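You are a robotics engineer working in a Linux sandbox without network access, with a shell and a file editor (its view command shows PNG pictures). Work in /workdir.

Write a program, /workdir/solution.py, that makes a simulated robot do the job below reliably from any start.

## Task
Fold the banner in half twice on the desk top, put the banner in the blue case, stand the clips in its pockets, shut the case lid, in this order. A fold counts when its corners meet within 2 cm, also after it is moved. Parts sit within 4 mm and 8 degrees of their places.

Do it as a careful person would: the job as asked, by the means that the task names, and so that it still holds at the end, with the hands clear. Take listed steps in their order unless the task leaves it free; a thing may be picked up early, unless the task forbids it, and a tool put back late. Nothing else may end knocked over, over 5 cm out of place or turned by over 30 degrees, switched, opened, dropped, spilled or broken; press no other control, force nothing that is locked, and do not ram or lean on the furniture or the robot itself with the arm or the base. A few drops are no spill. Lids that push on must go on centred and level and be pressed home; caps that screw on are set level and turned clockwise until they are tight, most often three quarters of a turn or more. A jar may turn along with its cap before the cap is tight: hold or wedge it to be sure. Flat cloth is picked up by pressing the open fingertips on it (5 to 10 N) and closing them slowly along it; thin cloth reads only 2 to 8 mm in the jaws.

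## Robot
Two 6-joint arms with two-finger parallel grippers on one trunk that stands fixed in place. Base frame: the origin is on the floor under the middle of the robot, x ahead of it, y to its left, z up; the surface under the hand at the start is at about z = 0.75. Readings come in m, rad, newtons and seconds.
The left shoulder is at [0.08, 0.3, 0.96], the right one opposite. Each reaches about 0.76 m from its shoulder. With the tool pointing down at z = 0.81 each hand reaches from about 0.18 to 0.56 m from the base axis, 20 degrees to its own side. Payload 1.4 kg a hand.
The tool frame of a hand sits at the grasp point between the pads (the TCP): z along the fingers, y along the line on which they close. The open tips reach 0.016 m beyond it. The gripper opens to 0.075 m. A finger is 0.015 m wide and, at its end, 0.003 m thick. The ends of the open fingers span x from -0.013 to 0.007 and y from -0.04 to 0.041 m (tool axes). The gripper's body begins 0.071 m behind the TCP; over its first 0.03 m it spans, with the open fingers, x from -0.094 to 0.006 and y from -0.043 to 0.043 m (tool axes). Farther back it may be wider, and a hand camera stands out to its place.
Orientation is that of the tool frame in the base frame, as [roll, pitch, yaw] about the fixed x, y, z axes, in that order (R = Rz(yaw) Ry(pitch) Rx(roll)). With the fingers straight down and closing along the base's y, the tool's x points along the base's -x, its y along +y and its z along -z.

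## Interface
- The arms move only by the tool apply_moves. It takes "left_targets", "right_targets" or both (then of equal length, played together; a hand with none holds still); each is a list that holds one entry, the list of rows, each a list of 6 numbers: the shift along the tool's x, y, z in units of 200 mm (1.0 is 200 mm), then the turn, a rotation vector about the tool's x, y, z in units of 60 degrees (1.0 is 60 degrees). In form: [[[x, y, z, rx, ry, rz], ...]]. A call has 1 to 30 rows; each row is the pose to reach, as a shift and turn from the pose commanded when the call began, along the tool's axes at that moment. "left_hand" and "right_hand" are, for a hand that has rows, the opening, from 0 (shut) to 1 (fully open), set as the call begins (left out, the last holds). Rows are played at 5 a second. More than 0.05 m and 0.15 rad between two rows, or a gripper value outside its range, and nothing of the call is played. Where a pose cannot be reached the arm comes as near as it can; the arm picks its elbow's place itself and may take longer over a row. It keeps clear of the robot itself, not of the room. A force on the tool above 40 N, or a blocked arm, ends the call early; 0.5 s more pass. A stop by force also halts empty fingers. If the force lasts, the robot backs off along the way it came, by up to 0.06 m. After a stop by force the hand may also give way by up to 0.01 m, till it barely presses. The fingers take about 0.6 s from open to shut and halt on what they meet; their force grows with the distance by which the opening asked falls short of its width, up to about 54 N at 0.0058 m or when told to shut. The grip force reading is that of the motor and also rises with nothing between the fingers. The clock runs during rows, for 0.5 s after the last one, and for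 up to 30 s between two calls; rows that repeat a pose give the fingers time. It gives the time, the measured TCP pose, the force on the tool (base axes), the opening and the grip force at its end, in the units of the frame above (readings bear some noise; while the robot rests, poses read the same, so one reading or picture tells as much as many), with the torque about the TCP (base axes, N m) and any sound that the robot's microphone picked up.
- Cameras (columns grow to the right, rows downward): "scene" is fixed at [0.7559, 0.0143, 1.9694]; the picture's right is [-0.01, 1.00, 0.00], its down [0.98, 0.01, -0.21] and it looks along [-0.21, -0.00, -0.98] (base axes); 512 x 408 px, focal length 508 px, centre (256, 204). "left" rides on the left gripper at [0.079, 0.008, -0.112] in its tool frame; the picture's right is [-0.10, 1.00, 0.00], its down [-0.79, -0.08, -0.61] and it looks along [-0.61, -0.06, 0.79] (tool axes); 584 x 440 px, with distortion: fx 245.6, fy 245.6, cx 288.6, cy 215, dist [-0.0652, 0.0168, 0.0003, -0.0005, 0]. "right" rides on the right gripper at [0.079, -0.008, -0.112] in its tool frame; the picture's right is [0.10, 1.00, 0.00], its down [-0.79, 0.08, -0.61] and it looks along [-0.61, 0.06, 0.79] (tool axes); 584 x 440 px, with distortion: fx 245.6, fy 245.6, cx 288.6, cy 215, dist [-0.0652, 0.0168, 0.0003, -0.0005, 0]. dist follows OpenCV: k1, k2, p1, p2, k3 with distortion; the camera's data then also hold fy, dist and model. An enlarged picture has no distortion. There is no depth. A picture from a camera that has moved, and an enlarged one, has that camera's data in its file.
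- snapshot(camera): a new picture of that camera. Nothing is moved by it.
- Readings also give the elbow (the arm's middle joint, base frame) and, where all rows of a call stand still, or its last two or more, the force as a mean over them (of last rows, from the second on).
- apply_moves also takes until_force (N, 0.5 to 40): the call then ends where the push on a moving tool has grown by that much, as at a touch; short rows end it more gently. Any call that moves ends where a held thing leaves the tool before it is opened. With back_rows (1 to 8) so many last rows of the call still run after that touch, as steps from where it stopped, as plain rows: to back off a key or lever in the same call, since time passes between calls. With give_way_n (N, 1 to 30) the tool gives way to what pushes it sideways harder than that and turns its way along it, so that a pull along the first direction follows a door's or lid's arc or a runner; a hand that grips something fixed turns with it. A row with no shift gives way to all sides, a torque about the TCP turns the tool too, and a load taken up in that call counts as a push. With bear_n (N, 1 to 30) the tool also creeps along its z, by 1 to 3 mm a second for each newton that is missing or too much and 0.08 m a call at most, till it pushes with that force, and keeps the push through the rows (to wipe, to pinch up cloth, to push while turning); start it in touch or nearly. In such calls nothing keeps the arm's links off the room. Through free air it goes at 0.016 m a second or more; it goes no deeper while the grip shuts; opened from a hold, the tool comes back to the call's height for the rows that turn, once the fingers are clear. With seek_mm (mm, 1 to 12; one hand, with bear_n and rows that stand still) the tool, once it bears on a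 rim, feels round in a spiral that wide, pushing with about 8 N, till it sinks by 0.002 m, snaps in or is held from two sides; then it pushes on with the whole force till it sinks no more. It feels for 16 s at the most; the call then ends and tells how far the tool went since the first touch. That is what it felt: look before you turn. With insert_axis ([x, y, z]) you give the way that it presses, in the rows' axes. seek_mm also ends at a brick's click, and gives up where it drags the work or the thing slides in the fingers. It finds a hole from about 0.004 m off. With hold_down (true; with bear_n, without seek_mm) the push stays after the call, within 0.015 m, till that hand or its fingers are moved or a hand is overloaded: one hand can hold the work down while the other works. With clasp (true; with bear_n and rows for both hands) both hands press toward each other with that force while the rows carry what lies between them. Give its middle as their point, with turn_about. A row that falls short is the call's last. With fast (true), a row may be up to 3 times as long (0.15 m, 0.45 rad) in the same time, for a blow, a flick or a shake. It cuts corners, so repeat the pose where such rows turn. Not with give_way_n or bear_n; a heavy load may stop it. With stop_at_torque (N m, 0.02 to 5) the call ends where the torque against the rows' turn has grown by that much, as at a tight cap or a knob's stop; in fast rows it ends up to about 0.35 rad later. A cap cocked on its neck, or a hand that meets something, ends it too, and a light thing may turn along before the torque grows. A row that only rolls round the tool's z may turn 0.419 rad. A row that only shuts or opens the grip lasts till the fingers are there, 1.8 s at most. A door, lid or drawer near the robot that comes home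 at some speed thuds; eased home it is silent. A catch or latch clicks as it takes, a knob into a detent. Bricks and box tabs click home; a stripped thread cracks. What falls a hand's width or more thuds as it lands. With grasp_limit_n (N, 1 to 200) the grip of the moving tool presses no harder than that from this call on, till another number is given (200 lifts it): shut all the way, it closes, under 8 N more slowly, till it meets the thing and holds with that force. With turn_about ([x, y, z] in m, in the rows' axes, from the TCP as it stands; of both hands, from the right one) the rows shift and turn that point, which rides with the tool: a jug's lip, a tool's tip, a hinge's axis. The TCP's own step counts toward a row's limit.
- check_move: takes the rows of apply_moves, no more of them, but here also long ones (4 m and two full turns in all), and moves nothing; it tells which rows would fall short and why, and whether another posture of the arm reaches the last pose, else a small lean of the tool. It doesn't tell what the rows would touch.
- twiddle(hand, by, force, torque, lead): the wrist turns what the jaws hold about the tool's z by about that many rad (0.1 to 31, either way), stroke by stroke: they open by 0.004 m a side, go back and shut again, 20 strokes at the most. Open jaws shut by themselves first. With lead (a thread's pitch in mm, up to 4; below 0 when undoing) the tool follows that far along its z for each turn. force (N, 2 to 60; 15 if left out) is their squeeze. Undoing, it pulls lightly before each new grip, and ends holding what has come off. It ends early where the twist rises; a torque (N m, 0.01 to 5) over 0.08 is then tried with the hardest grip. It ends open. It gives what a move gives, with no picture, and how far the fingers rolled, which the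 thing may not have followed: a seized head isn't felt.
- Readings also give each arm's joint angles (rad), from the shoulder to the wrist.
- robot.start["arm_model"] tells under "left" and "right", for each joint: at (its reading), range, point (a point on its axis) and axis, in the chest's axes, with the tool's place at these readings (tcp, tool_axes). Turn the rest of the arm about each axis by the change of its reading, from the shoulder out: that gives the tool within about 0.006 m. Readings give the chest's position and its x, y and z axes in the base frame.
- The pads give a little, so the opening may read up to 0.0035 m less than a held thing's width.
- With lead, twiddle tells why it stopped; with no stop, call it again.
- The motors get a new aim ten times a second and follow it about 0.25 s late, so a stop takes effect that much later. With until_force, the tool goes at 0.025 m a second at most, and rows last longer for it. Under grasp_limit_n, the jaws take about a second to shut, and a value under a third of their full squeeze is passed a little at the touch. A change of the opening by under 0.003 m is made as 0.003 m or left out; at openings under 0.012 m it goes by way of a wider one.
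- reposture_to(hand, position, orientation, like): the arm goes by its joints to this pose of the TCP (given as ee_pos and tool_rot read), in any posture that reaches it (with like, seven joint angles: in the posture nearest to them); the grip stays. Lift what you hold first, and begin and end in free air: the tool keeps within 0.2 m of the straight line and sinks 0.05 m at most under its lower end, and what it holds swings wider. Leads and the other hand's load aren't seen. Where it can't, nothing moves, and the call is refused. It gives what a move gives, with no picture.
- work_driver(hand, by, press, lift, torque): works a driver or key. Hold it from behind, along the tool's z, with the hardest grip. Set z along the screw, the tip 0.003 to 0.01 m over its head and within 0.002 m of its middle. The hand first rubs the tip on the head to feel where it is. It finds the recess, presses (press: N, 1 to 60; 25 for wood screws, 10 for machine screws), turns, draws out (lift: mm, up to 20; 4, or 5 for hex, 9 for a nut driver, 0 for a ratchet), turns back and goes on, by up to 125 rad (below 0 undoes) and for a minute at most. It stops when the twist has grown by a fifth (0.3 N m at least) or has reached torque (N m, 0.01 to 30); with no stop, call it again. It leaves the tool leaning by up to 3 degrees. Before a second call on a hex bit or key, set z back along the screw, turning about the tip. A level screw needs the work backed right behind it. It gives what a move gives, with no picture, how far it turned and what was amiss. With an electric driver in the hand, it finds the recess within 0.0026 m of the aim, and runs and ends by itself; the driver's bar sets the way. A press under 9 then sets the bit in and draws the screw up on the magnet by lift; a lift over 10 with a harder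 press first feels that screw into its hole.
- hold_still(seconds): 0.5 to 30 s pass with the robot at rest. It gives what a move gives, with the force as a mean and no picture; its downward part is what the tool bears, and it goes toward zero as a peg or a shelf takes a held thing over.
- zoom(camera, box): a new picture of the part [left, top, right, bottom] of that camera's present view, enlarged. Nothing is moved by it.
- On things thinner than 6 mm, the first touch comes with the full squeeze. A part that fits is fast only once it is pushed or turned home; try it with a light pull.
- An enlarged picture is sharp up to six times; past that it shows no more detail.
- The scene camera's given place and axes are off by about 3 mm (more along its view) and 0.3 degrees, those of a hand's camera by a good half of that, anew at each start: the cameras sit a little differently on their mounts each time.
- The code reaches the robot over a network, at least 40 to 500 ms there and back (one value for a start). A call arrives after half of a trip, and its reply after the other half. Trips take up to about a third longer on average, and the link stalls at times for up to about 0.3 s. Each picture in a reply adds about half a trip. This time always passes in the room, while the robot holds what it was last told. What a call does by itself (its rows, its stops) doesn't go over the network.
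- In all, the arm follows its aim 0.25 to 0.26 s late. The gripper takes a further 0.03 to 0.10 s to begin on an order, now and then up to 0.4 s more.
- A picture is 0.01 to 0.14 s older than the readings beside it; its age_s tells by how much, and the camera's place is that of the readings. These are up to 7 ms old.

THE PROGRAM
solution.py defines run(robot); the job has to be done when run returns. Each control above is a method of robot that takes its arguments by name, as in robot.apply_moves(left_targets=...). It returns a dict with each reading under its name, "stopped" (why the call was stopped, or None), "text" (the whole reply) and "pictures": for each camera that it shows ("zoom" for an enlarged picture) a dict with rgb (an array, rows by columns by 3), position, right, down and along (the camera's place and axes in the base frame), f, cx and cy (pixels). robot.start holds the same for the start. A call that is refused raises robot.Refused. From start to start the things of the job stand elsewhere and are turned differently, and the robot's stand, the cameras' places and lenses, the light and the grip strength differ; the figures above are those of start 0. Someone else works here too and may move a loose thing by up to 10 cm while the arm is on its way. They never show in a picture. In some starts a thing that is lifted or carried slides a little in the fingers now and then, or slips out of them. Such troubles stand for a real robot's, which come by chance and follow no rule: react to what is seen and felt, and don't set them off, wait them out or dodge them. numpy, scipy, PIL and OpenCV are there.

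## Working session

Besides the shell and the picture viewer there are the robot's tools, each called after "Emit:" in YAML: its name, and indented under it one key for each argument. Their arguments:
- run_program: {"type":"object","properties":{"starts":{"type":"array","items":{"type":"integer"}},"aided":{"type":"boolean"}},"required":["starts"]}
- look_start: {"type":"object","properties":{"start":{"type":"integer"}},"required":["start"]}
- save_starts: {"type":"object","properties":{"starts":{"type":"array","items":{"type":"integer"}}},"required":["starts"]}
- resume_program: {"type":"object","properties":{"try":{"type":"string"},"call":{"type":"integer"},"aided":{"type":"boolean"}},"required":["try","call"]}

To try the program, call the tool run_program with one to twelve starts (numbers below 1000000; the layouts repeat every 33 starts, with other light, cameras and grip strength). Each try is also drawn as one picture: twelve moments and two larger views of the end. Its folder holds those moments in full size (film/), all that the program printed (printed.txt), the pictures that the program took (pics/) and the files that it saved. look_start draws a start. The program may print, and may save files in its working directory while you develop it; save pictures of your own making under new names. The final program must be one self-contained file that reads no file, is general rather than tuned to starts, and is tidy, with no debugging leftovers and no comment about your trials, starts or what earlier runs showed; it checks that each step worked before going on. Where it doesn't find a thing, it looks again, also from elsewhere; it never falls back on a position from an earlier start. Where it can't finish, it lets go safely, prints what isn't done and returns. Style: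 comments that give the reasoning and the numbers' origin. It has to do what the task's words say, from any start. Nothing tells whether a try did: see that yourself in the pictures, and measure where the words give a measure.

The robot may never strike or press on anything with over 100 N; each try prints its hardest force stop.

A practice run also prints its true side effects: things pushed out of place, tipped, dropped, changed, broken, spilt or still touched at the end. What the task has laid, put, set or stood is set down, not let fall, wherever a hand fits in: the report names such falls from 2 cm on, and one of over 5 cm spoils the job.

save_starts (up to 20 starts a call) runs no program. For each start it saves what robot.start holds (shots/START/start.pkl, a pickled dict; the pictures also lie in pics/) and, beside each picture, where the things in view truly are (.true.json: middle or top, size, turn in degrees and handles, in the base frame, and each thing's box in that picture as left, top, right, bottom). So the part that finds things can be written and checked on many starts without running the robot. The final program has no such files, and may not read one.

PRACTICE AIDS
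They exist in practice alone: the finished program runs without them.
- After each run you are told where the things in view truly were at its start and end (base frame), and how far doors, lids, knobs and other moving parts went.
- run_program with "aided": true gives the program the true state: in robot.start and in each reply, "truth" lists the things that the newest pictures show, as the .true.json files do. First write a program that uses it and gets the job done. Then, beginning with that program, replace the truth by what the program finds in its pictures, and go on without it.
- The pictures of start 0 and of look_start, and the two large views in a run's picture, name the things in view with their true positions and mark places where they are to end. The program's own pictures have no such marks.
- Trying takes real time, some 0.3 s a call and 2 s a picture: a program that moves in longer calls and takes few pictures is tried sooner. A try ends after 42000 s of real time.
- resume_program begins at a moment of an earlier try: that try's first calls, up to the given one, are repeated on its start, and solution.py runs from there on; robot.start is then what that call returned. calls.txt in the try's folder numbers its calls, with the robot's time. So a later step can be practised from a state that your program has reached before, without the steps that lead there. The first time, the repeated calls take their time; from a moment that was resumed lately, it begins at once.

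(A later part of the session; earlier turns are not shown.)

```bash
cd /workdir && cat src/25_fitting.py src/27_models.py src/30_bannerview.py
```

```text
# ---------------------------------------------------------------------------------------------
# Fitting box models to pictures
# ---------------------------------------------------------------------------------------------


class Solid:
    """A thing made of boxes, each either in the thing's colour (paint 1) or not (paint 0)."""

    def __init__(self, middles, axes, halves, paints, counts):
        self.middles, self.axes, self.halves, self.paints, self.counts = middles, axes, halves, paints, counts

    @classmethod
    def of(cls, boxes, spacing):
        """From (low corner, high corner, paint) triples; edges are sampled about every spacing metres."""
        low, high, paints = (np.array(column, float) for column in zip(*boxes))
        halves = (high - low) / 2
        counts = np.round(2 * halves / spacing).astype(int)
        return cls((low + high) / 2, np.tile(np.eye(3), (len(boxes), 1, 1)), halves, paints, counts)

    def placed(self, origin, axes):
        return Solid(origin + self.middles @ axes.T, axes @ self.axes, self.halves, self.paints, self.counts)

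    def as_screen(self):
        """This solid as something that only hides others."""
        return Solid(self.middles, self.axes, self.halves, 0 * self.paints, 0 * self.counts)

    def __add__(self, other):
        return Solid(*(np.concatenate([mine, theirs]) for mine, theirs in zip(vars(self).values(), vars(other).values())))

    def edges(self):
        """Points along all edges, and the edges' directions."""
        box, along, spots = edge_pattern(self.counts.tobytes())
        points = self.middles[box] + np.einsum("nij,nj->ni", self.axes[box], spots * self.halves[box])
        return points, self.axes[box, :, along]

    def trace(self, origin, rays):
        """The paint that each ray meets first, and after how many ray lengths."""
        starts = np.einsum("bi,bij->bj", origin - self.middles, self.axes)
        paint, depth = np.zeros(len(rays)), np.full(len(rays), np.inf)
        for start, axes, half, own in zip(starts, self.axes, self.halves, self.paints):
            slowness = 1 / (rays @ axes + 1e-12)
            middle, spread = -start * slowness, half * np.abs(slowness)
            enter, leave = (middle - spread).max(1), (middle + spread).min(1)
            hit = (enter < leave) & (enter > 0) & (enter < depth)
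            paint[hit], depth[hit] = own, enter[hit]
        return paint, depth


@lru_cache(maxsize=None)
def edge_pattern(counts):
    """For each sample on the edges of boxes: its box, the axis of its edge and its place in half sizes."""
    rows = []
    for box, count in enumerate(np.frombuffer(counts, int).reshape(-1, 3)):
        for along, first, second in product(range(3), (-1, 1), (-1, 1)):
            for share in (np.arange(count[along]) + 0.5) / max(count[along], 1):
                rows.append([box, along, *np.roll([2 * share - 1, first, second], along)])
    rows = np.array(rows)
    return rows[:, 0].astype(int), rows[:, 1].astype(int), rows[:, 2:]


def look_up(image, pixels):
    pixels = pixels.astype(np.float32)
    return cv2.remap(image, pixels[..., 0], pixels[..., 1], cv2.INTER_CUBIC, borderMode=cv2.BORDER_REPLICATE)


class EdgeMatch:
    """Where the colour edges of a solid show in a picture, searched across the places where they are expected."""

    def __init__(self, solid, camera, colour, reach, hidden=None):
        points, directions = solid.edges()
        pixels = camera.pixels(points)
        normals = camera.pixels(points + 1e-3 * directions) - pixels
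        normals = normals[:, ::-1] * [-1, 1] / (np.linalg.norm(normals, axis=1, keepdims=True) + 1e-9)
        inside = ((pixels > 3) & (pixels < np.array(colour.shape[::-1]) - 4)).all(1)
        inside &= (points - camera.position) @ camera.axes[:, 2] > 0.03
        if hidden is not None:
            inside &= look_up(hidden.astype(np.float32), pixels[None])[0] < 0.5
        index = np.flatnonzero(inside)
        index = index[solid.trace(camera.position, points[index] - camera.position)[1] > 0.998]
        self.index, self.expected = index[:0], 0
        if len(index) == 0:
            return
        sides = [solid.trace(camera.position, camera.rays(pixels[index] + step * normals[index]))[0] for step in (0.2, -0.2)]
        rise = sides[0] - sides[1]
        index, normals = index[rise != 0], (normals[index] * rise[:, None])[rise != 0]
        self.expected = len(index)
        if len(index) == 0:
            return
        # Of the steps toward the thing's colour, the nearest clear one is taken.
        steps = np.arange(-reach - 1.5, reach + 1.6, 0.5)
        profile = look_up(colour, pixels[index, None] + steps[None, :, None] * normals[:, None])
        gain, steps = profile[:, 6:] - profile[:, :-6], steps[3:-3]
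        best = (gain * (1 - 0.5 * np.abs(steps) / reach)).argmax(1)
        spots = pixels[index] + steps[best, None] * normals
        # Blur mixes the two sides' colours linearly, so their shares give the edge to a fraction of a pixel.
        steps = np.arange(-2.5, 2.6, 0.5)
        mix = look_up(camera.rgb.astype(np.float32), spots[:, None] + steps[None, :, None] * normals[:, None])
        contrast = mix[:, -1] - mix[:, 0]
        share = np.einsum("nsc,nc->ns", mix - mix[:, :1], contrast) / ((contrast**2).sum(1, keepdims=True) + 1)
        spots += (2.5 - 0.5 * (np.clip(share, 0, 1).sum(1) - 0.5))[:, None] * normals
        clear = gain[np.arange(len(best)), best] > 0.35
        if hidden is not None:
            clear &= look_up(hidden.astype(np.float32), spots[None])[0] < 0.5
        self.index, self.spots, self.normals = index[clear], spots[clear], normals[clear]

    def misfit(self, points, camera):
        if len(self.index) == 0:
            return np.zeros(0)
        return ((camera.pixels(points[self.index]) - self.spots) * self.normals).sum(1)


def fit_edges(build, guess, spread, colour, reaches, hidden=None):
    """Adjust numbers till the (solid, camera) pair that build makes of them fits the edges in the picture.

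    spread tells how far off each guess may be. Returns the numbers, their covariance,
    and the share of the expected edges that were found in their place.
    """
    guess, spread = np.array(guess, float), np.array(spread, float)
    change = np.zeros(len(guess))

    def misfit(change):
        solid, camera = build(guess + change * spread)
        return match.misfit(solid.edges()[0], camera)

    for reach in reaches:
        match = EdgeMatch(*build(guess + change * spread), colour, reach, hidden)
        best = least_squares(lambda c: np.append(misfit(c), 0.5 * c), change, loss="cauchy",
                             f_scale=max(0.5, reach / 5), max_nfev=10)
        change = best.x
    # Neighbouring edge points err alike, so each counts as if it were off by two pixels.
    covariance = np.linalg.inv(best.jac.T @ best.jac / 2**2 + np.eye(len(guess))) * np.outer(spread, spread)
    return guess + change * spread, covariance, (np.abs(misfit(change)) < 1.5).sum() / max(match.expected, 12)
# ---------------------------------------------------------------------------------------------
# The case and the clips
# ---------------------------------------------------------------------------------------------

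# The case's own frame lies on the desk under its middle, with x toward the hinge.
# The sizes were measured by fitting these boxes to pictures from many sides.
CASE_HALF, CASE_INSIDE, CASE_RIM, CASE_FLOOR = 0.1277, 0.125, 0.044, 0.004
FRAME_TOP, DIVIDER_X = 0.015, (-0.0675, -0.0625)
POCKET_X, POCKET_YS, POCKET_HALF = -0.0962, (-0.09, -0.03, 0.03, 0.09), (0.0137, 0.0212)
HINGE = np.array([0.131, 0.0, 0.046])
LID_OPEN, LID_LENGTH = np.radians(105), 0.258
TAB_END, TAB_HALF = 0.28, 0.03
CLIP_HALF, CLIP_HEIGHT, CLIP_WALL = (0.02, 0.0125), 0.03, 0.004


def case_body():
    """Floor, divider, walls, rounded corners and the grey frame. The pockets' edges show at the frame's top."""
    outer, inner, end, foot = CASE_HALF, CASE_INSIDE, 0.122, 0.004
    boxes = [([-inner, -inner, 0.003], [inner, inner, CASE_FLOOR], 1),
             ([DIVIDER_X[0], -inner, foot], [DIVIDER_X[1], inner, FRAME_TOP + 0.002], 1)]
    for near, far in ((-outer, -inner), (inner, outer)):
        boxes += [([near, -end, foot], [far, end, CASE_RIM], 1), ([-end, near, foot], [end, far, CASE_RIM], 1)]
    for x, y in product((-0.124, 0.124), repeat=2):
        boxes.append(([x - 0.0022, y - 0.0022, foot], [x + 0.0022, y + 0.0022, CASE_RIM], 1))
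    front, back = POCKET_X - POCKET_HALF[0], POCKET_X + POCKET_HALF[0]
    for near, far in ((-inner, front), (back, DIVIDER_X[0])):
        boxes.append(([near, -inner, CASE_FLOOR], [far, inner, FRAME_TOP], 0))
    cuts = [-inner] + [y + side * POCKET_HALF[1] for y in POCKET_YS for side in (-1, 1)] + [inner]
    boxes += [([front, cuts[k], CASE_FLOOR], [back, cuts[k + 1], FRAME_TOP], k % 2) for k in range(len(cuts) - 1)]
    return Solid.of(boxes, 0.007)


CASE_BODY = case_body()
# The lid as it lies when shut, seen from the hinge.
CASE_LID = Solid.of([([-LID_LENGTH, -0.1272, -0.002], [-0.001, 0.1272, 0.002], 1)], 0.007)


class Case:
    """Where the case stands and how far its lid is open."""

    def __init__(self, x, y, yaw, lid=LID_OPEN):
        self.place, self.yaw, self.lid = np.array([x, y]), yaw, lid

    def point(self, local):
        return at(self.place, 0) + np.asarray(local) @ yawed(self.yaw).T

    def local(self, points):
        return (np.asarray(points) - at(self.place, 0)) @ yawed(self.yaw)

    def solid(self):
        return (CASE_BODY + CASE_LID.placed(HINGE, turn([0, self.lid, 0]))).placed(at(self.place, 0), yawed(self.yaw))

    def on_lid(self, radius, y=0.0, above=0.0):
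        """The point of the lid this far from the hinge."""
        return self.point(HINGE + turn([0, self.lid, 0]) @ [-radius, y, above])

    def clearance(self, hand, pose, walls=True):
        """How far the arm stays from the lid, and from the case's body."""
        middles, radii = arm_spheres(hand, pose)
        local = self.local(middles)
        from_hinge = (local - HINGE) @ turn([0, self.lid, 0])
        beyond = [np.abs(from_hinge + [TAB_END / 2, 0, 0]) - [TAB_END / 2, CASE_HALF, 0.004]]
        if walls:
            beyond.append(np.abs(local) - [CASE_HALF, CASE_HALF, CASE_RIM])
        return float((np.linalg.norm(np.maximum(beyond, 0), axis=-1) - radii).min())


# A clip is a channel that is open upward and at its ends; its frame lies under its middle, x along it.
CLIP = Solid.of([([-CLIP_HALF[0], near, 0], [CLIP_HALF[0], far, top], 1) for near, far, top in (
    (-CLIP_HALF[1], CLIP_WALL - CLIP_HALF[1], CLIP_HEIGHT), (CLIP_HALF[1] - CLIP_WALL, CLIP_HALF[1], CLIP_HEIGHT),
    (CLIP_WALL - CLIP_HALF[1], CLIP_HALF[1] - CLIP_WALL, CLIP_WALL))], 0.003)
# ---------------------------------------------------------------------------------------------
# Seeing the banner
# ---------------------------------------------------------------------------------------------

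# Measured on the flat banner: its sides, and the middle of the pale stripe inside each short side.
LONG, SHORT, STRIPE = 0.40, 0.30, 0.03


class Tip:
    """A pointed place of the banner's outline, with the two edges that leave it."""

    def __init__(self, place, edges, index=0):
        self.place, self.edges, self.index = place, edges, index
        self.inward = unit(edges[0] + edges[1])
        self.angle = float(np.arccos(np.clip(edges[0] @ edges[1], -1, 1)))
        self.missing = 0.0  # how much of the point is cut off, as where it is tucked under

    @classmethod
    def square(cls, place, inward):
        return cls(place, [heading(bearing(inward) + side * np.pi / 4) for side in (-1, 1)])


class BannerView:
    """The banner's outline on the desk and the tips of that outline, from one picture."""

    def __init__(self, camera, low, high, height=0.002):
        self.camera = camera
        self.chart = chart = Chart(low, high, height)
        self.tint = camera.sample(np.where(camera.hidden, 0, purpleness(camera.rgb)), chart.points)
        self.hidden = cv2.dilate(camera.sample(camera.hidden.astype(np.uint8), chart.points, 1), disc(4))
        self.hidden[[0, 1, -2, -1]] = self.hidden[:, [0, 1, -2, -1]] = 1
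        ground = cv2.morphologyEx((self.tint > 0.3).astype(np.uint8), cv2.MORPH_OPEN, disc(1))
        # The print is too pale to tell from the floor by itself, but it is never far from the ground colour.
        mask = ground | (cv2.morphologyEx(ground, cv2.MORPH_CLOSE, disc(11)) & (self.tint > 0.06))
        labels, count = ndimage.label(ndimage.binary_fill_holes(cv2.morphologyEx(mask, cv2.MORPH_CLOSE, disc(2))))
        sizes = np.bincount(labels.ravel(), minlength=2)[1:]
        self.mask = labels == 1 + sizes.argmax()
        self.area = sizes.max() * chart.cell**2
        self.found = self.area > 4e-4
        self.tips, self.line = [], np.zeros((0, 2))
        if self.found:
            self.middle = chart.points[self.mask][:, :2].mean(0)
            self.line = self._even(chart.outline(self.mask))
            self.seen = chart.read(self.hidden, self.line) == 0
            self.tips = self._find_tips()

    @staticmethod
    def _even(line):
        """The outline smoothed and with one point for each millimetre."""
        line = ndimage.gaussian_filter1d(line, 1.5, axis=0, mode="wrap")
        line = np.vstack([line, line[:1]])
        run = np.append(0, np.cumsum(np.linalg.norm(np.diff(line, axis=0), axis=1)))
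        steps = np.arange(0, run[-1], 0.001)
        return np.column_stack([np.interp(steps, run, line[:, k]) for k in (0, 1)])

    def stretch(self, first, last):
        """The outline from one index to another, counterclockwise."""
        return self.line[np.arange(first, first + (last - first) % len(self.line) + 1) % len(self.line)]

    def _find_tips(self):
        line = self.line
        ahead, behind = np.roll(line, -18, 0) - line, np.roll(line, 18, 0) - line
        opening = (np.arctan2(behind[:, 1], behind[:, 0]) - np.arctan2(ahead[:, 1], ahead[:, 0])) % (2 * np.pi)
        sharpest = (opening == ndimage.minimum_filter1d(opening, 31, mode="wrap")) & (opening < np.radians(140))
        return [self._tip_at(index) for index in np.flatnonzero(sharpest & self.seen)]

    def _tip_at(self, index):
        sides = [self.line[(index + sign * np.arange(5, 26)) % len(self.line)] for sign in (1, -1)]
        edges = [unit(side[10:].mean(0) - side[:10].mean(0)) for side in sides]
        tip = Tip(self.line[index], edges, index)
        if tip.angle > np.radians(150):
            tip.inward = across(unit(edges[0] - edges[1]))
        return tip

    def tip_toward(self, direction):
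        """The place of the outline that sticks out farthest in a direction."""
        index = int(np.argmax(self.line @ direction))
        return min([tip for tip in self.tips if norm(tip.place - self.line[index]) < 0.012] or [self._tip_at(index)],
                   key=lambda tip: tip.angle)

    def corner(self, expected, within):
        """The square corner that lies turned like the expected one and near it, or None.

        It is where the two edges meet, which blur and a curled point disturb less than the outline's very end.
        """
        if not self.found:
            return None
        near = self.seen & (np.linalg.norm(self.line - expected.place, axis=1) < within + 0.03)
        index = int(np.argmin(np.where(near, self.line @ expected.inward, np.inf)))
        place = np.zeros(2)
        for sign, along, inward in ((1, *expected.edges), (-1, *expected.edges[::-1])):
            run = (index + sign * np.arange(10, 50)) % len(self.line)
            points = self.line[run[self.seen[run]]]
            if len(points) < 12 or (points[-1] - points[0]) @ along < 0.0007 * len(points):
                return None
            place += inward * np.median(points @ inward)
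        corner = Tip(place, expected.edges, index)
        corner.missing = max(0.0, (self.line[index] - place) @ expected.inward)
        return corner if near[index] and norm(place - expected.place) < within else None

    def printed(self, corners):
        """The share of the banner within a convex figure that is pale print."""
        figure = np.zeros(self.mask.shape, np.uint8)
        fill_hull(figure, ((np.array(corners) - self.chart.low) / self.chart.cell)[:, ::-1])
        inside = (figure & cv2.erode(self.mask.astype(np.uint8), disc(4))) > 0
        return ((self.tint < 0.35) & inside).sum() / max(inside.sum(), 1)

    def striped_edge(self, start, end):
        """The two ends of the uppermost layer's short side, told by its stripe, or None if that doesn't show.

        The side is expected to run from start to end with the banner on its left.
        """
        along, length = unit(end - start), norm(end - start)
        runs, depths = np.arange(-0.04, length + 0.04, 0.001), np.arange(-0.015, 0.08, 0.001)
        tint = self.chart.read(self.tint, start + runs[:, None, None] * along + depths[:, None] * across(along))
        # The stripe is 8 mm wide and has the ground colour on both sides.
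        ridge = np.minimum(tint[:, :-18], tint[:, 18:]) - tint[:, 9:-9]
        ridge, depths = ndimage.gaussian_filter1d(np.clip(ridge, -0.1, 0.4), 2.0, axis=1), depths[9:-9]
        # The path through it that gathers most while it wanders little.
        total, before = np.zeros(ridge.shape), np.zeros(ridge.shape, int)
        for row in range(len(runs)):
            ways = np.array([np.roll(total[row - 1], 1) - 0.1, total[row - 1], np.roll(total[row - 1], -1) - 0.1])
            ways[0, 0] = ways[2, -1] = -np.inf
            before[row], total[row] = ways.argmax(0) - 1, np.maximum(ways.max(0), 0) + ridge[row] - 0.1
        last, column = np.unravel_index(total.argmax(), total.shape)
        path = []
        for row in range(last, -1, -1):
            if total[row, column] <= 0:
                break
            path.append(start + runs[row] * along + (depths[column] - STRIPE) * across(along))
            column += before[row, column]
        return (path[-1], path[0]) if len(path) > 600 * length else None
```

```bash
cd /workdir && cat src/35_clipview.py src/40_eyes.py src/45_calibration.py src/48_crew.py
```

```text
# ---------------------------------------------------------------------------------------------
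# Seeing the clips
# ---------------------------------------------------------------------------------------------


class Clip:
    """Where a clip stands on the desk; its yaw is that of its length, and counts up to half a turn."""

    def __init__(self, x, y, yaw, foot=0.0):
        self.place, self.yaw, self.foot = np.array([x, y]), yaw, foot
        self.match = 1.0  # the share of its outline that a picture bore out

    def solid(self):
        return CLIP.placed(at(self.place, self.foot), yawed(self.yaw))

    def corners(self):
        half = np.array([*CLIP_HALF, CLIP_HEIGHT])
        return at(self.place, self.foot) + box_corners(half * [-1, -1, 0], half) @ yawed(self.yaw).T


def orange_patches(camera):
    """The orange patches that are about as large as a clip on the desk would show there, as (place, mask)."""
    orange = ((orangeness(camera.rgb) > 0.5) & ~camera.hidden).astype(np.uint8)
    count, labels, stats, middles = cv2.connectedComponentsWithStats(cv2.morphologyEx(orange, cv2.MORPH_CLOSE, disc(1)))
    patches = []
    for label in range(1, count):
        place = camera.on_plane(middles[label][None], CLIP_HEIGHT / 2)[0]
        expected = cv2.contourArea(cv2.convexHull(camera.pixels(Clip(*place, 0).corners()).astype(np.float32)))
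        if 0.3 * expected < stats[label, cv2.CC_STAT_AREA] < 2.5 * expected:
            patches.append((place, labels == label))
    return patches


def fit_clip(camera, place, mask, foot=0.0, foot_doubt=0.001):
    """The clip that shows as this patch."""
    def overlap(yaw):
        drawn = np.zeros(mask.shape, np.uint8)
        fill_hull(drawn, camera.pixels(Clip(*place, yaw).corners()))
        return (mask & (drawn > 0)).sum() / (mask | (drawn > 0)).sum()

    yaw = max(np.arange(0, np.pi, np.pi / 12), key=overlap)
    size = np.sqrt(mask.sum())
    numbers, _, match = fit_edges(lambda v: (Clip(*v).solid(), camera), [*place, yaw, foot], [0.01, 0.01, 0.3, foot_doubt],
                                  orangeness(camera.rgb), (max(3, size / 6), max(3, size / 12), 3), camera.hidden)
    clip = Clip(*numbers)
    clip.match = match
    return clip
# ---------------------------------------------------------------------------------------------
# Looking
# ---------------------------------------------------------------------------------------------

# Drawn back and aside, the hands hide least of the desk from the scene camera.
PARKED = {hand: (np.array([0.16, 0.5 * SIDE[hand], 1.0]), tool(0.9 * SIDE[hand])) for hand in HANDS}


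class Eyes:
    """Takes pictures with the cameras' true places, and keeps track of the case."""

    def __init__(self, robot, arms):
        self.robot, self.arms = robot, arms
        self.overview = Camera(robot.start["pictures"]["scene"])
        self.scene_error = np.zeros(6)
        self.mount_error = {hand: np.zeros(6) for hand in HANDS}
        self.case = self.first_case = None

    def scene(self, points=None):
        """A picture of the scene camera, enlarged to just hold the given points."""
        if points is None:
            camera = Camera(self.robot.snapshot(camera="scene")["pictures"]["scene"])
        else:
            pixels, size = self.overview.pixels(points), np.array(self.overview.rgb.shape[1::-1])
            low = np.clip(np.floor(pixels.min(0)) - 3, 0, size - 20)
            high = np.clip(np.ceil(pixels.max(0)) + 4, low + 20, size)
            camera = Camera(self.robot.zoom(camera="scene", box=[int(v) for v in (*low, *high)])["pictures"]["zoom"])
        camera = camera.moved(self.scene_error, self.overview.position)
        camera.hidden = self._behind_arms(camera, HANDS)
        return camera

    def from_hand(self, hand):
        arms = self.arms
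        camera = Camera(self.robot.snapshot(camera=hand)["pictures"][hand])
        (read_at, read_axes), (point, axes) = arms.reading(hand), arms.pose(hand)
        camera = camera.moved(np.append(point - read_at, turn_between(read_axes, axes)), read_at)
        camera = camera.moved((self.mount_error[hand].reshape(2, 3) @ axes.T).ravel(), point)
        # The outline of fingers and gripper, traced in a picture and taken back into the tool's axes.
        mask = np.zeros(camera.rgb.shape[:2], np.uint8)
        finger = np.array([[0.007, 0, 0.017], [0.007, 0.004, 0.017], [-0.005, 0.016, -0.015], [-0.028, 0.06, -0.038],
                           [-0.045, 0.05, -0.055], [-0.045, 0, -0.04]]) + [0, arms.gap(hand) / 2, 0]
        body = np.array([[x, y, z] for x, z in ((-0.03, -0.038), (-0.06, -0.13)) for y in (-0.075, 0.075)])
        for part in (finger, finger * [1, -1, 1], body):
            fill_hull(mask, camera.pixels(point + part @ axes.T))
        camera.hidden = cv2.dilate(mask, disc(3)) > 0
        return camera

    def _behind_arms(self, camera, hands):
        """The pixels that the arms may hide, from generous boxes round their links."""
        mask = np.zeros(camera.rgb.shape[:2], np.uint8)
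        cube = box_corners([-1] * 3, [1] * 3)
        for hand in hands:
            point, axes = self.arms.pose(hand)
            links = [np.append(ARM_ROOT[hand], SHOULDER_Z), np.array(self.arms.state[hand + "_elbow"]),
                     point - axes @ (WRIST_TO_TCP + [0, 0, WRIST_LINK]), point - axes @ (WRIST_TO_TCP - [0, 0, 0.05])]
            for start, end, girth in zip(links, links[1:], (0.04, 0.04, 0.05)):
                fill_hull(mask, camera.pixels(np.vstack([start + girth * cube, end + girth * cube])))
            half = self.arms.gap(hand) / 2
            fingers = np.vstack([box_corners([-0.013, -half - 0.004, 0], [0.007, half + 0.004, TIP]),
                                 box_corners([-0.085, -0.06, -0.11], [0.006, 0.06, -0.06])])
            for part in (fingers, box_corners([0, -0.03, -0.16], [0.105, 0.03, -0.09])):
                fill_hull(mask, camera.pixels(point + part @ axes.T))
        return mask > 0

    def find_case(self, camera):
        """Look for the open case all over the desk, and fit it in an enlarged picture. Returns whether it was found."""
        colour = blueness(camera.rgb)
        chart = Chart([0.1, -0.9], [0.8, 0.5], FRAME_TOP, 0.005)
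        seen = camera.sample(np.where(camera.hidden, 0, colour - 0.5).astype(np.float32), chart.points)
        # From above it is a blue square with a grey frame round four pockets, and bare desk before and beside it.
        offsets = np.stack(np.meshgrid(*[np.arange(-0.22, 0.221, 0.005)] * 2, indexing="ij"), -1)
        yaws, scores = np.radians(np.arange(-36, 37, 6)), []
        for yaw in yaws:
            x, y = np.moveaxis(offsets @ yawed(yaw)[:2, :2], -1, 0)
            out = np.maximum(abs(x), abs(y)) - CASE_HALF
            pocket = (abs(x - POCKET_X) < POCKET_HALF[0]) & (np.abs(y[..., None] - POCKET_YS).min(-1) < POCKET_HALF[1])
            pattern = np.select([(out > 0.02) & (out < 0.05) & (x < 0), out > 0, pocket, x < DIVIDER_X[0]], [-1, 0, 2, -2], 1)
            scores.append(cv2.filter2D(seen, -1, pattern.astype(np.float32), borderType=cv2.BORDER_CONSTANT))
        score, yaw = np.max(scores, 0), yaws[np.argmax(scores, 0)]
        peaks = np.argwhere(score == ndimage.maximum_filter(score, 9))
        peaks = sorted(map(tuple, peaks), key=lambda peak: -score[peak])[:6]
        # Other blue things look much the same at this coarse scale; the edges tell them apart.
        fits = [self._fit_case(camera, Case(*chart.points[peak][:2], yaw[peak]), (8, 5, 3)) for peak in peaks]
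        if not self.check_case(max(fits, key=lambda fit: fit[1])[0]):
            return False
        self.first_case = self.first_case or self.case
        return True

    def check_case(self, *guesses):
        """Fit the case, which is light and may have been pushed, in an enlarged picture. Returns whether it fits."""
        camera = self.scene(guesses[0].point(box_corners([-0.18, -0.17, 0], [0.2, 0.17, 0.1])))
        camera.hidden |= covered(camera.rgb)
        case, match = max((self._fit_case(camera, guess, (12, 6, 3)) for guess in guesses), key=lambda fit: fit[1])
        log('case', mm(case.place), np.degrees([case.yaw, case.lid]).round(1), round(match, 2))
        if match > 0.5:
            self.case = case
        return match > 0.5

    @staticmethod
    def _fit_case(camera, guess, reaches):
        numbers, _, match = fit_edges(lambda v: (Case(*v).solid(), camera), [*guess.place, guess.yaw, guess.lid],
                                      [0.03, 0.03, 0.2, 0.05], blueness(camera.rgb), reaches, camera.hidden)
        return Case(*numbers), match

    def register(self, camera, pivot, spread, reaches):
        """How a camera has to be shifted and turned to see the case where it stands."""
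        solid = self.case.solid()
        return fit_edges(lambda change: (solid, camera.moved(change, pivot)), np.zeros(6), spread,
                         blueness(camera.rgb), reaches, camera.hidden)

    def case_from(self, hand, camera):
        """The case's origin and axes as they are to a hand, from its picture; None if the case isn't made out."""
        point, camera = self.arms.pose(hand)[0], copy(camera)
        camera.hidden = camera.hidden | covered(camera.rgb)
        change, _, match = self.register(camera, point, [0.006] * 3 + [0.02] * 3, (14, 8, 4, 3))
        log('  case from hand', mm(change[:3]), np.degrees(change[3:]).round(1), round(match, 2))
        # The hand truly is elsewhere by that change, so to the hand the case seems off the other way.
        back = turn(-change[3:])
        origin = point + back @ (at(self.case.place, 0) - point - change[:3])
        return (origin, back @ yawed(self.case.yaw)) if match > 0.45 else None

    def desk(self, low, high):
        """An enlarged picture of a part of the desk, in which the lid with its purple label and orange tab is masked."""
        camera = self.scene(box_corners(at(low, 0), at(high, 0.03)))
        mask = camera.hidden.astype(np.uint8)
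        for length, half in ((LID_LENGTH, CASE_HALF), (TAB_END + 0.015, TAB_HALF + 0.015)):
            corners = product((0, length), (-half, half), (-0.005, 0.005))
            fill_hull(mask, camera.pixels([self.case.on_lid(*corner) for corner in corners]))
        camera.hidden = mask > 0
        return camera

    def banner(self, camera=None):
        """The banner as it lies on the desk to the left of the case."""
        low, high = self.first_case.place + [-0.21, 0.1], self.first_case.place + [0.36, 0.84]
        return BannerView(camera or self.desk(low, high), low, high)

    def corner(self, hand, expected, within, height=0.002):
        """A corner of the banner near an expected one, as that hand's camera shows it, or None."""
        view = BannerView(self.from_hand(hand), expected.place - within - 0.06, expected.place + within + 0.06, height)
        corner = view.corner(expected, within)
        dbg_corner(view, expected, corner, hand)
        return corner

    def clips(self, camera=None):
        """The clips on the desk to the left of the case."""
        low, high = self.first_case.place + [-0.2, 0.14], self.first_case.place + [0.42, 0.95]
        camera = camera or self.desk(low, high)
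        clips = [fit_clip(camera, place, mask) for place, mask in orange_patches(camera) if ((low < place) & (place < high)).all()]
        log('clips', [(mm(c.place), round(np.degrees(c.yaw)), round(c.match, 2)) for c in clips])
        return [clip for clip in clips if clip.match > 0.25]

    def clips_at_case(self):
        """The clips in the case and before it."""
        camera = self.desk(*np.sort(self.case.point([[-0.18, -0.16, 0], [0.1, 0.16, 0]])[:, :2], 0))
        clips = [fit_clip(camera, place, mask, CASE_FLOOR) for place, mask in orange_patches(camera)]
        log('clips at case', [(mm(self.case.local(at(c.place, 0))[:2] - [POCKET_X, 0]), round(np.degrees(c.yaw)), round(c.match, 2)) for c in clips])
        return [clip for clip in clips if abs(self.case.local(at(clip.place, 0))[1]) < 0.14]
# ---------------------------------------------------------------------------------------------
# Calibration: the hands lie several degrees from where they read, almost wholly through zero errors
# of the joints. A few looks at the case from each hand tell these, and the cameras' own errors.
# ---------------------------------------------------------------------------------------------

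# Places of the TCP in the case's frame and the spots looked at: near ones first, all well above banner and clips.
VIEWPOINTS = {
    "right": [([-0.11, 0.0, 0.16], [-0.03, 0.0, 0.0]), ([-0.03, -0.12, 0.14], [-0.02, 0.0, 0.0]),
              ([-0.08, 0.27, 0.16], [-0.02, 0.0, 0.0])],
    "left": [([-0.12, 0.22, 0.17], [-0.02, 0.0, 0.0]), ([0.03, 0.3, 0.17], [0.0, 0.0, 0.0]),
             ([-0.12, 0.46, 0.2], [0.0, 0.0, 0.0])],
}


def looking_pose(hand, point, target):
    """A pose at the point whose camera has the target in the half of its picture that the fingers leave free."""
    way = target - point - UP * 0.11
    yaw = bearing(way)
    out = outward(hand, point)
    yaw = out + np.clip(wrap(yaw - out), -1.6, 1.6)
    tilt = max(0.0, np.arctan2(norm(way[:2]) + 0.08, -way[2]) - 0.35)
    return within_reach(hand, (point, tool(yaw, min(tilt, 0.8))))


class Calibration:
    """A linear least-squares estimate of the case's place, the scene camera's error and each arm's errors."""

    def __init__(self, eyes):
        self.eyes, self.case = eyes, eyes.case
        mount = [0.0017] * 3 + [0.003] * 3
        spread = np.concatenate([[0.03, 0.03, 0.05], [0.003] * 3 + [0.005] * 3, [0.035] * 6, mount, [0.035] * 6, mount])
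        self.normal, self.pull = np.diag(spread**-2.0), np.zeros(len(spread))
        self.slots = {"scene": slice(3, 9), "left": slice(9, 21), "right": slice(21, 33)}
        self.errors = np.zeros(len(spread))

    def add(self, name, effect, pivot, change, covariance):
        """Take in that a camera, as now corrected, still needed this change to fit the case."""
        rows = np.zeros((6, len(self.errors)))
        rows[:, self.slots[name]] = effect
        rows[:2, :2] = -np.eye(2)
        rows[:, 2] = -np.array([*across(pivot[:2] - self.case.place), 0, 0, 0, 1])
        weighted = rows.T @ np.linalg.inv(covariance)
        self.normal += weighted @ rows
        self.pull += weighted @ (change + rows @ self.errors)
        self.errors = np.linalg.solve(self.normal, self.pull)
        eyes = self.eyes
        eyes.case = Case(*self.case.place + self.errors[:2], self.case.yaw + self.errors[2])
        eyes.scene_error = self.errors[self.slots["scene"]]
        for hand in HANDS:
            zero_error, eyes.mount_error[hand] = self.errors[self.slots[hand]].reshape(2, 6)
            eyes.arms.set_zero_error(hand, zero_error)

    def add_scene(self):
        eyes = self.eyes
        camera = eyes.scene(eyes.case.point(box_corners([-0.15, -0.15, 0], [0.2, 0.15, 0.1])))
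        change, covariance, found = eyes.register(camera, camera.position, [0.02] * 6, (6, 3))
        log('cal scene', (change[:3]*1000).round(1), np.degrees(change[3:]).round(2), round(found, 2))
        if found > 0.4:
            self.add("scene", np.eye(6), camera.position, change, covariance)

    def add_view(self, hand, first):
        """Returns whether the case was made out."""
        eyes, arms = self.eyes, self.eyes.arms
        camera, (point, axes) = eyes.from_hand(hand), arms.pose(hand)
        # Before the first view is in, the picture may be thirty pixels off: several guesses are followed up.
        guesses = [np.zeros(6)]
        if first:
            guesses += [np.append(np.zeros(3), 0.06 * sign * axis) for axis in camera.axes.T for sign in (1, -1)]
        for guess in guesses:
            change, covariance, found = eyes.register(camera.moved(guess, point), point, [0.015] * 3 + [0.08] * 3,
                                                      (24, 14, 8, 4, 3) if first else (10, 6, 4, 3))
            log('cal', hand, (change[:3]*1000).round(1), np.degrees(change[3:]+guess[3:]).round(2), round(found, 2))
            if found > 0.6:
                effect = jacobian(hand, arms.joints(hand))
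                # Backlash, largest in the first joint, makes each posture a little different.
                play = effect @ np.diag(np.array([0.006, 0.003, 0.003, 0.003, 0.003, 0.003])**2) @ effect.T
                self.add(hand, np.hstack([effect, np.kron(np.eye(2), axes)]), point, change + guess, covariance + play)
                return True
        return False


def calibrate(eyes):
    arms = eyes.arms
    calibration = Calibration(eyes)
    calibration.add_scene()
    for hand in ("right", "left"):
        seen = 0
        for place, target in VIEWPOINTS[hand]:
            arms.go(hand, looking_pose(hand, eyes.case.point(place), eyes.case.point(target)), gap=0.0, speed=0.4, wait=1)
            seen += calibration.add_view(hand, seen == 0)
        arms.go(hand, PARKED[hand], speed=0.4)
# ---------------------------------------------------------------------------------------------
# Getting about
# ---------------------------------------------------------------------------------------------

TRAVEL_HEIGHT = 0.14  # of the TCP, clear of the case's walls, the clips and the crumpled banner


def raised(pose, by):
    return pose[0] + UP * by, pose[1]


class Crew:
    """Arms and eyes together: what every step of the job builds on."""

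    def __init__(self, arms, eyes):
        self.arms, self.eyes = arms, eyes

    @property
    def case(self):
        return self.eyes.case

    @property
    def edge(self):
        """The desk's near edge, which the case stands a little way behind."""
        return self.eyes.first_case.place[0] - 0.175

    def route(self, hand, goal, height, pace):
        """Rows to a goal: up, round and down, drawn back toward the robot as far as the open lid requires."""
        start = self.arms.aim[hand]

        def aloft(pose, back):
            point = np.append(pose[0][:2], max(pose[0][2], DESK_Z + height))
            if back == 0:
                return within_reach(hand, (point, pose[1]))
            out = point[:2] - ARM_ROOT[hand]
            point[:2] -= unit(out) * np.clip(norm(out) - 0.28, 0, back)
            return upright(hand, point, yaw_of(pose[1]))

        def leg(a, b, speed, between=blend):
            count = int(np.ceil(stride(a, b) / (ROW_TIME * min(speed, pace)) - 0.01))
            return [within_reach(hand, between(a, b, step / count)) for step in range(1, count + 1)]

        best, most = None, -np.inf
        enough = min(0.035, *(self.case.clearance(hand, pose, walls=False) - 0.003 for pose in (start, goal)))
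        for back in (0, 0.06, 0.12, 0.2, 0.3):
            corners = [start, aloft(start, 0), aloft(start, back), aloft(goal, back), aloft(goal, 0), goal]
            # The arm trails its rows and so cuts corners, which matters most on the way up and down.
            rows = leg(*corners[0:2], 0.22) + leg(*corners[1:3], 0.3)
            rows += leg(*corners[2:4], 0.42, lambda a, b, share: swung(hand, a, b, share))
            rows += leg(*corners[3:5], 0.3) + leg(*corners[4:6], 0.18) + [goal]
            room = min(self.case.clearance(hand, pose, walls=False) for pose in rows)
            if room > most:
                best, most = rows, room
            if room >= enough:
                break
        if most < 0.015: log('TIGHT ROUTE', hand, round(most, 3), round(enough, 3))
        return best

    def travel(self, goals, gaps=None, height=TRAVEL_HEIGHT, wait=0, pace=0.5):
        rows = {hand: self.route(hand, goal, height, pace) for hand, goal in goals.items()}
        return self.arms.play_all(rows, gaps, wait)

    def park(self, hands=HANDS):
        away = {hand: PARKED[hand] for hand in hands if stride(self.arms.aim[hand], PARKED[hand]) > 0.01}
        if away:
            self.travel(away)

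    def other_views(self):
        """Pictures of the desk from the hands, for what the scene camera doesn't show. They start and end parked."""
        for hand, ys in (("left", (0.55, 0.25)), ("right", (-0.4, -0.1))):
            for y in ys:
                self.arms.go(hand, looking_pose(hand, at([0.25, y], 0.28), at([0.48, y], 0)), speed=0.3, wait=1)
                camera = self.eyes.from_hand(hand)
                self.arms.go(hand, PARKED[hand], speed=0.3)
                yield camera

    def locate_case(self):
        """Find the case: where it was, else anywhere, else with the hands' cameras."""
        eyes = self.eyes
        if self.case and eyes.check_case(self.case):
            return
        if not (eyes.find_case(eyes.scene()) or any(map(eyes.find_case, self.other_views()))):
            raise Trouble("the open case is not to be seen")
```

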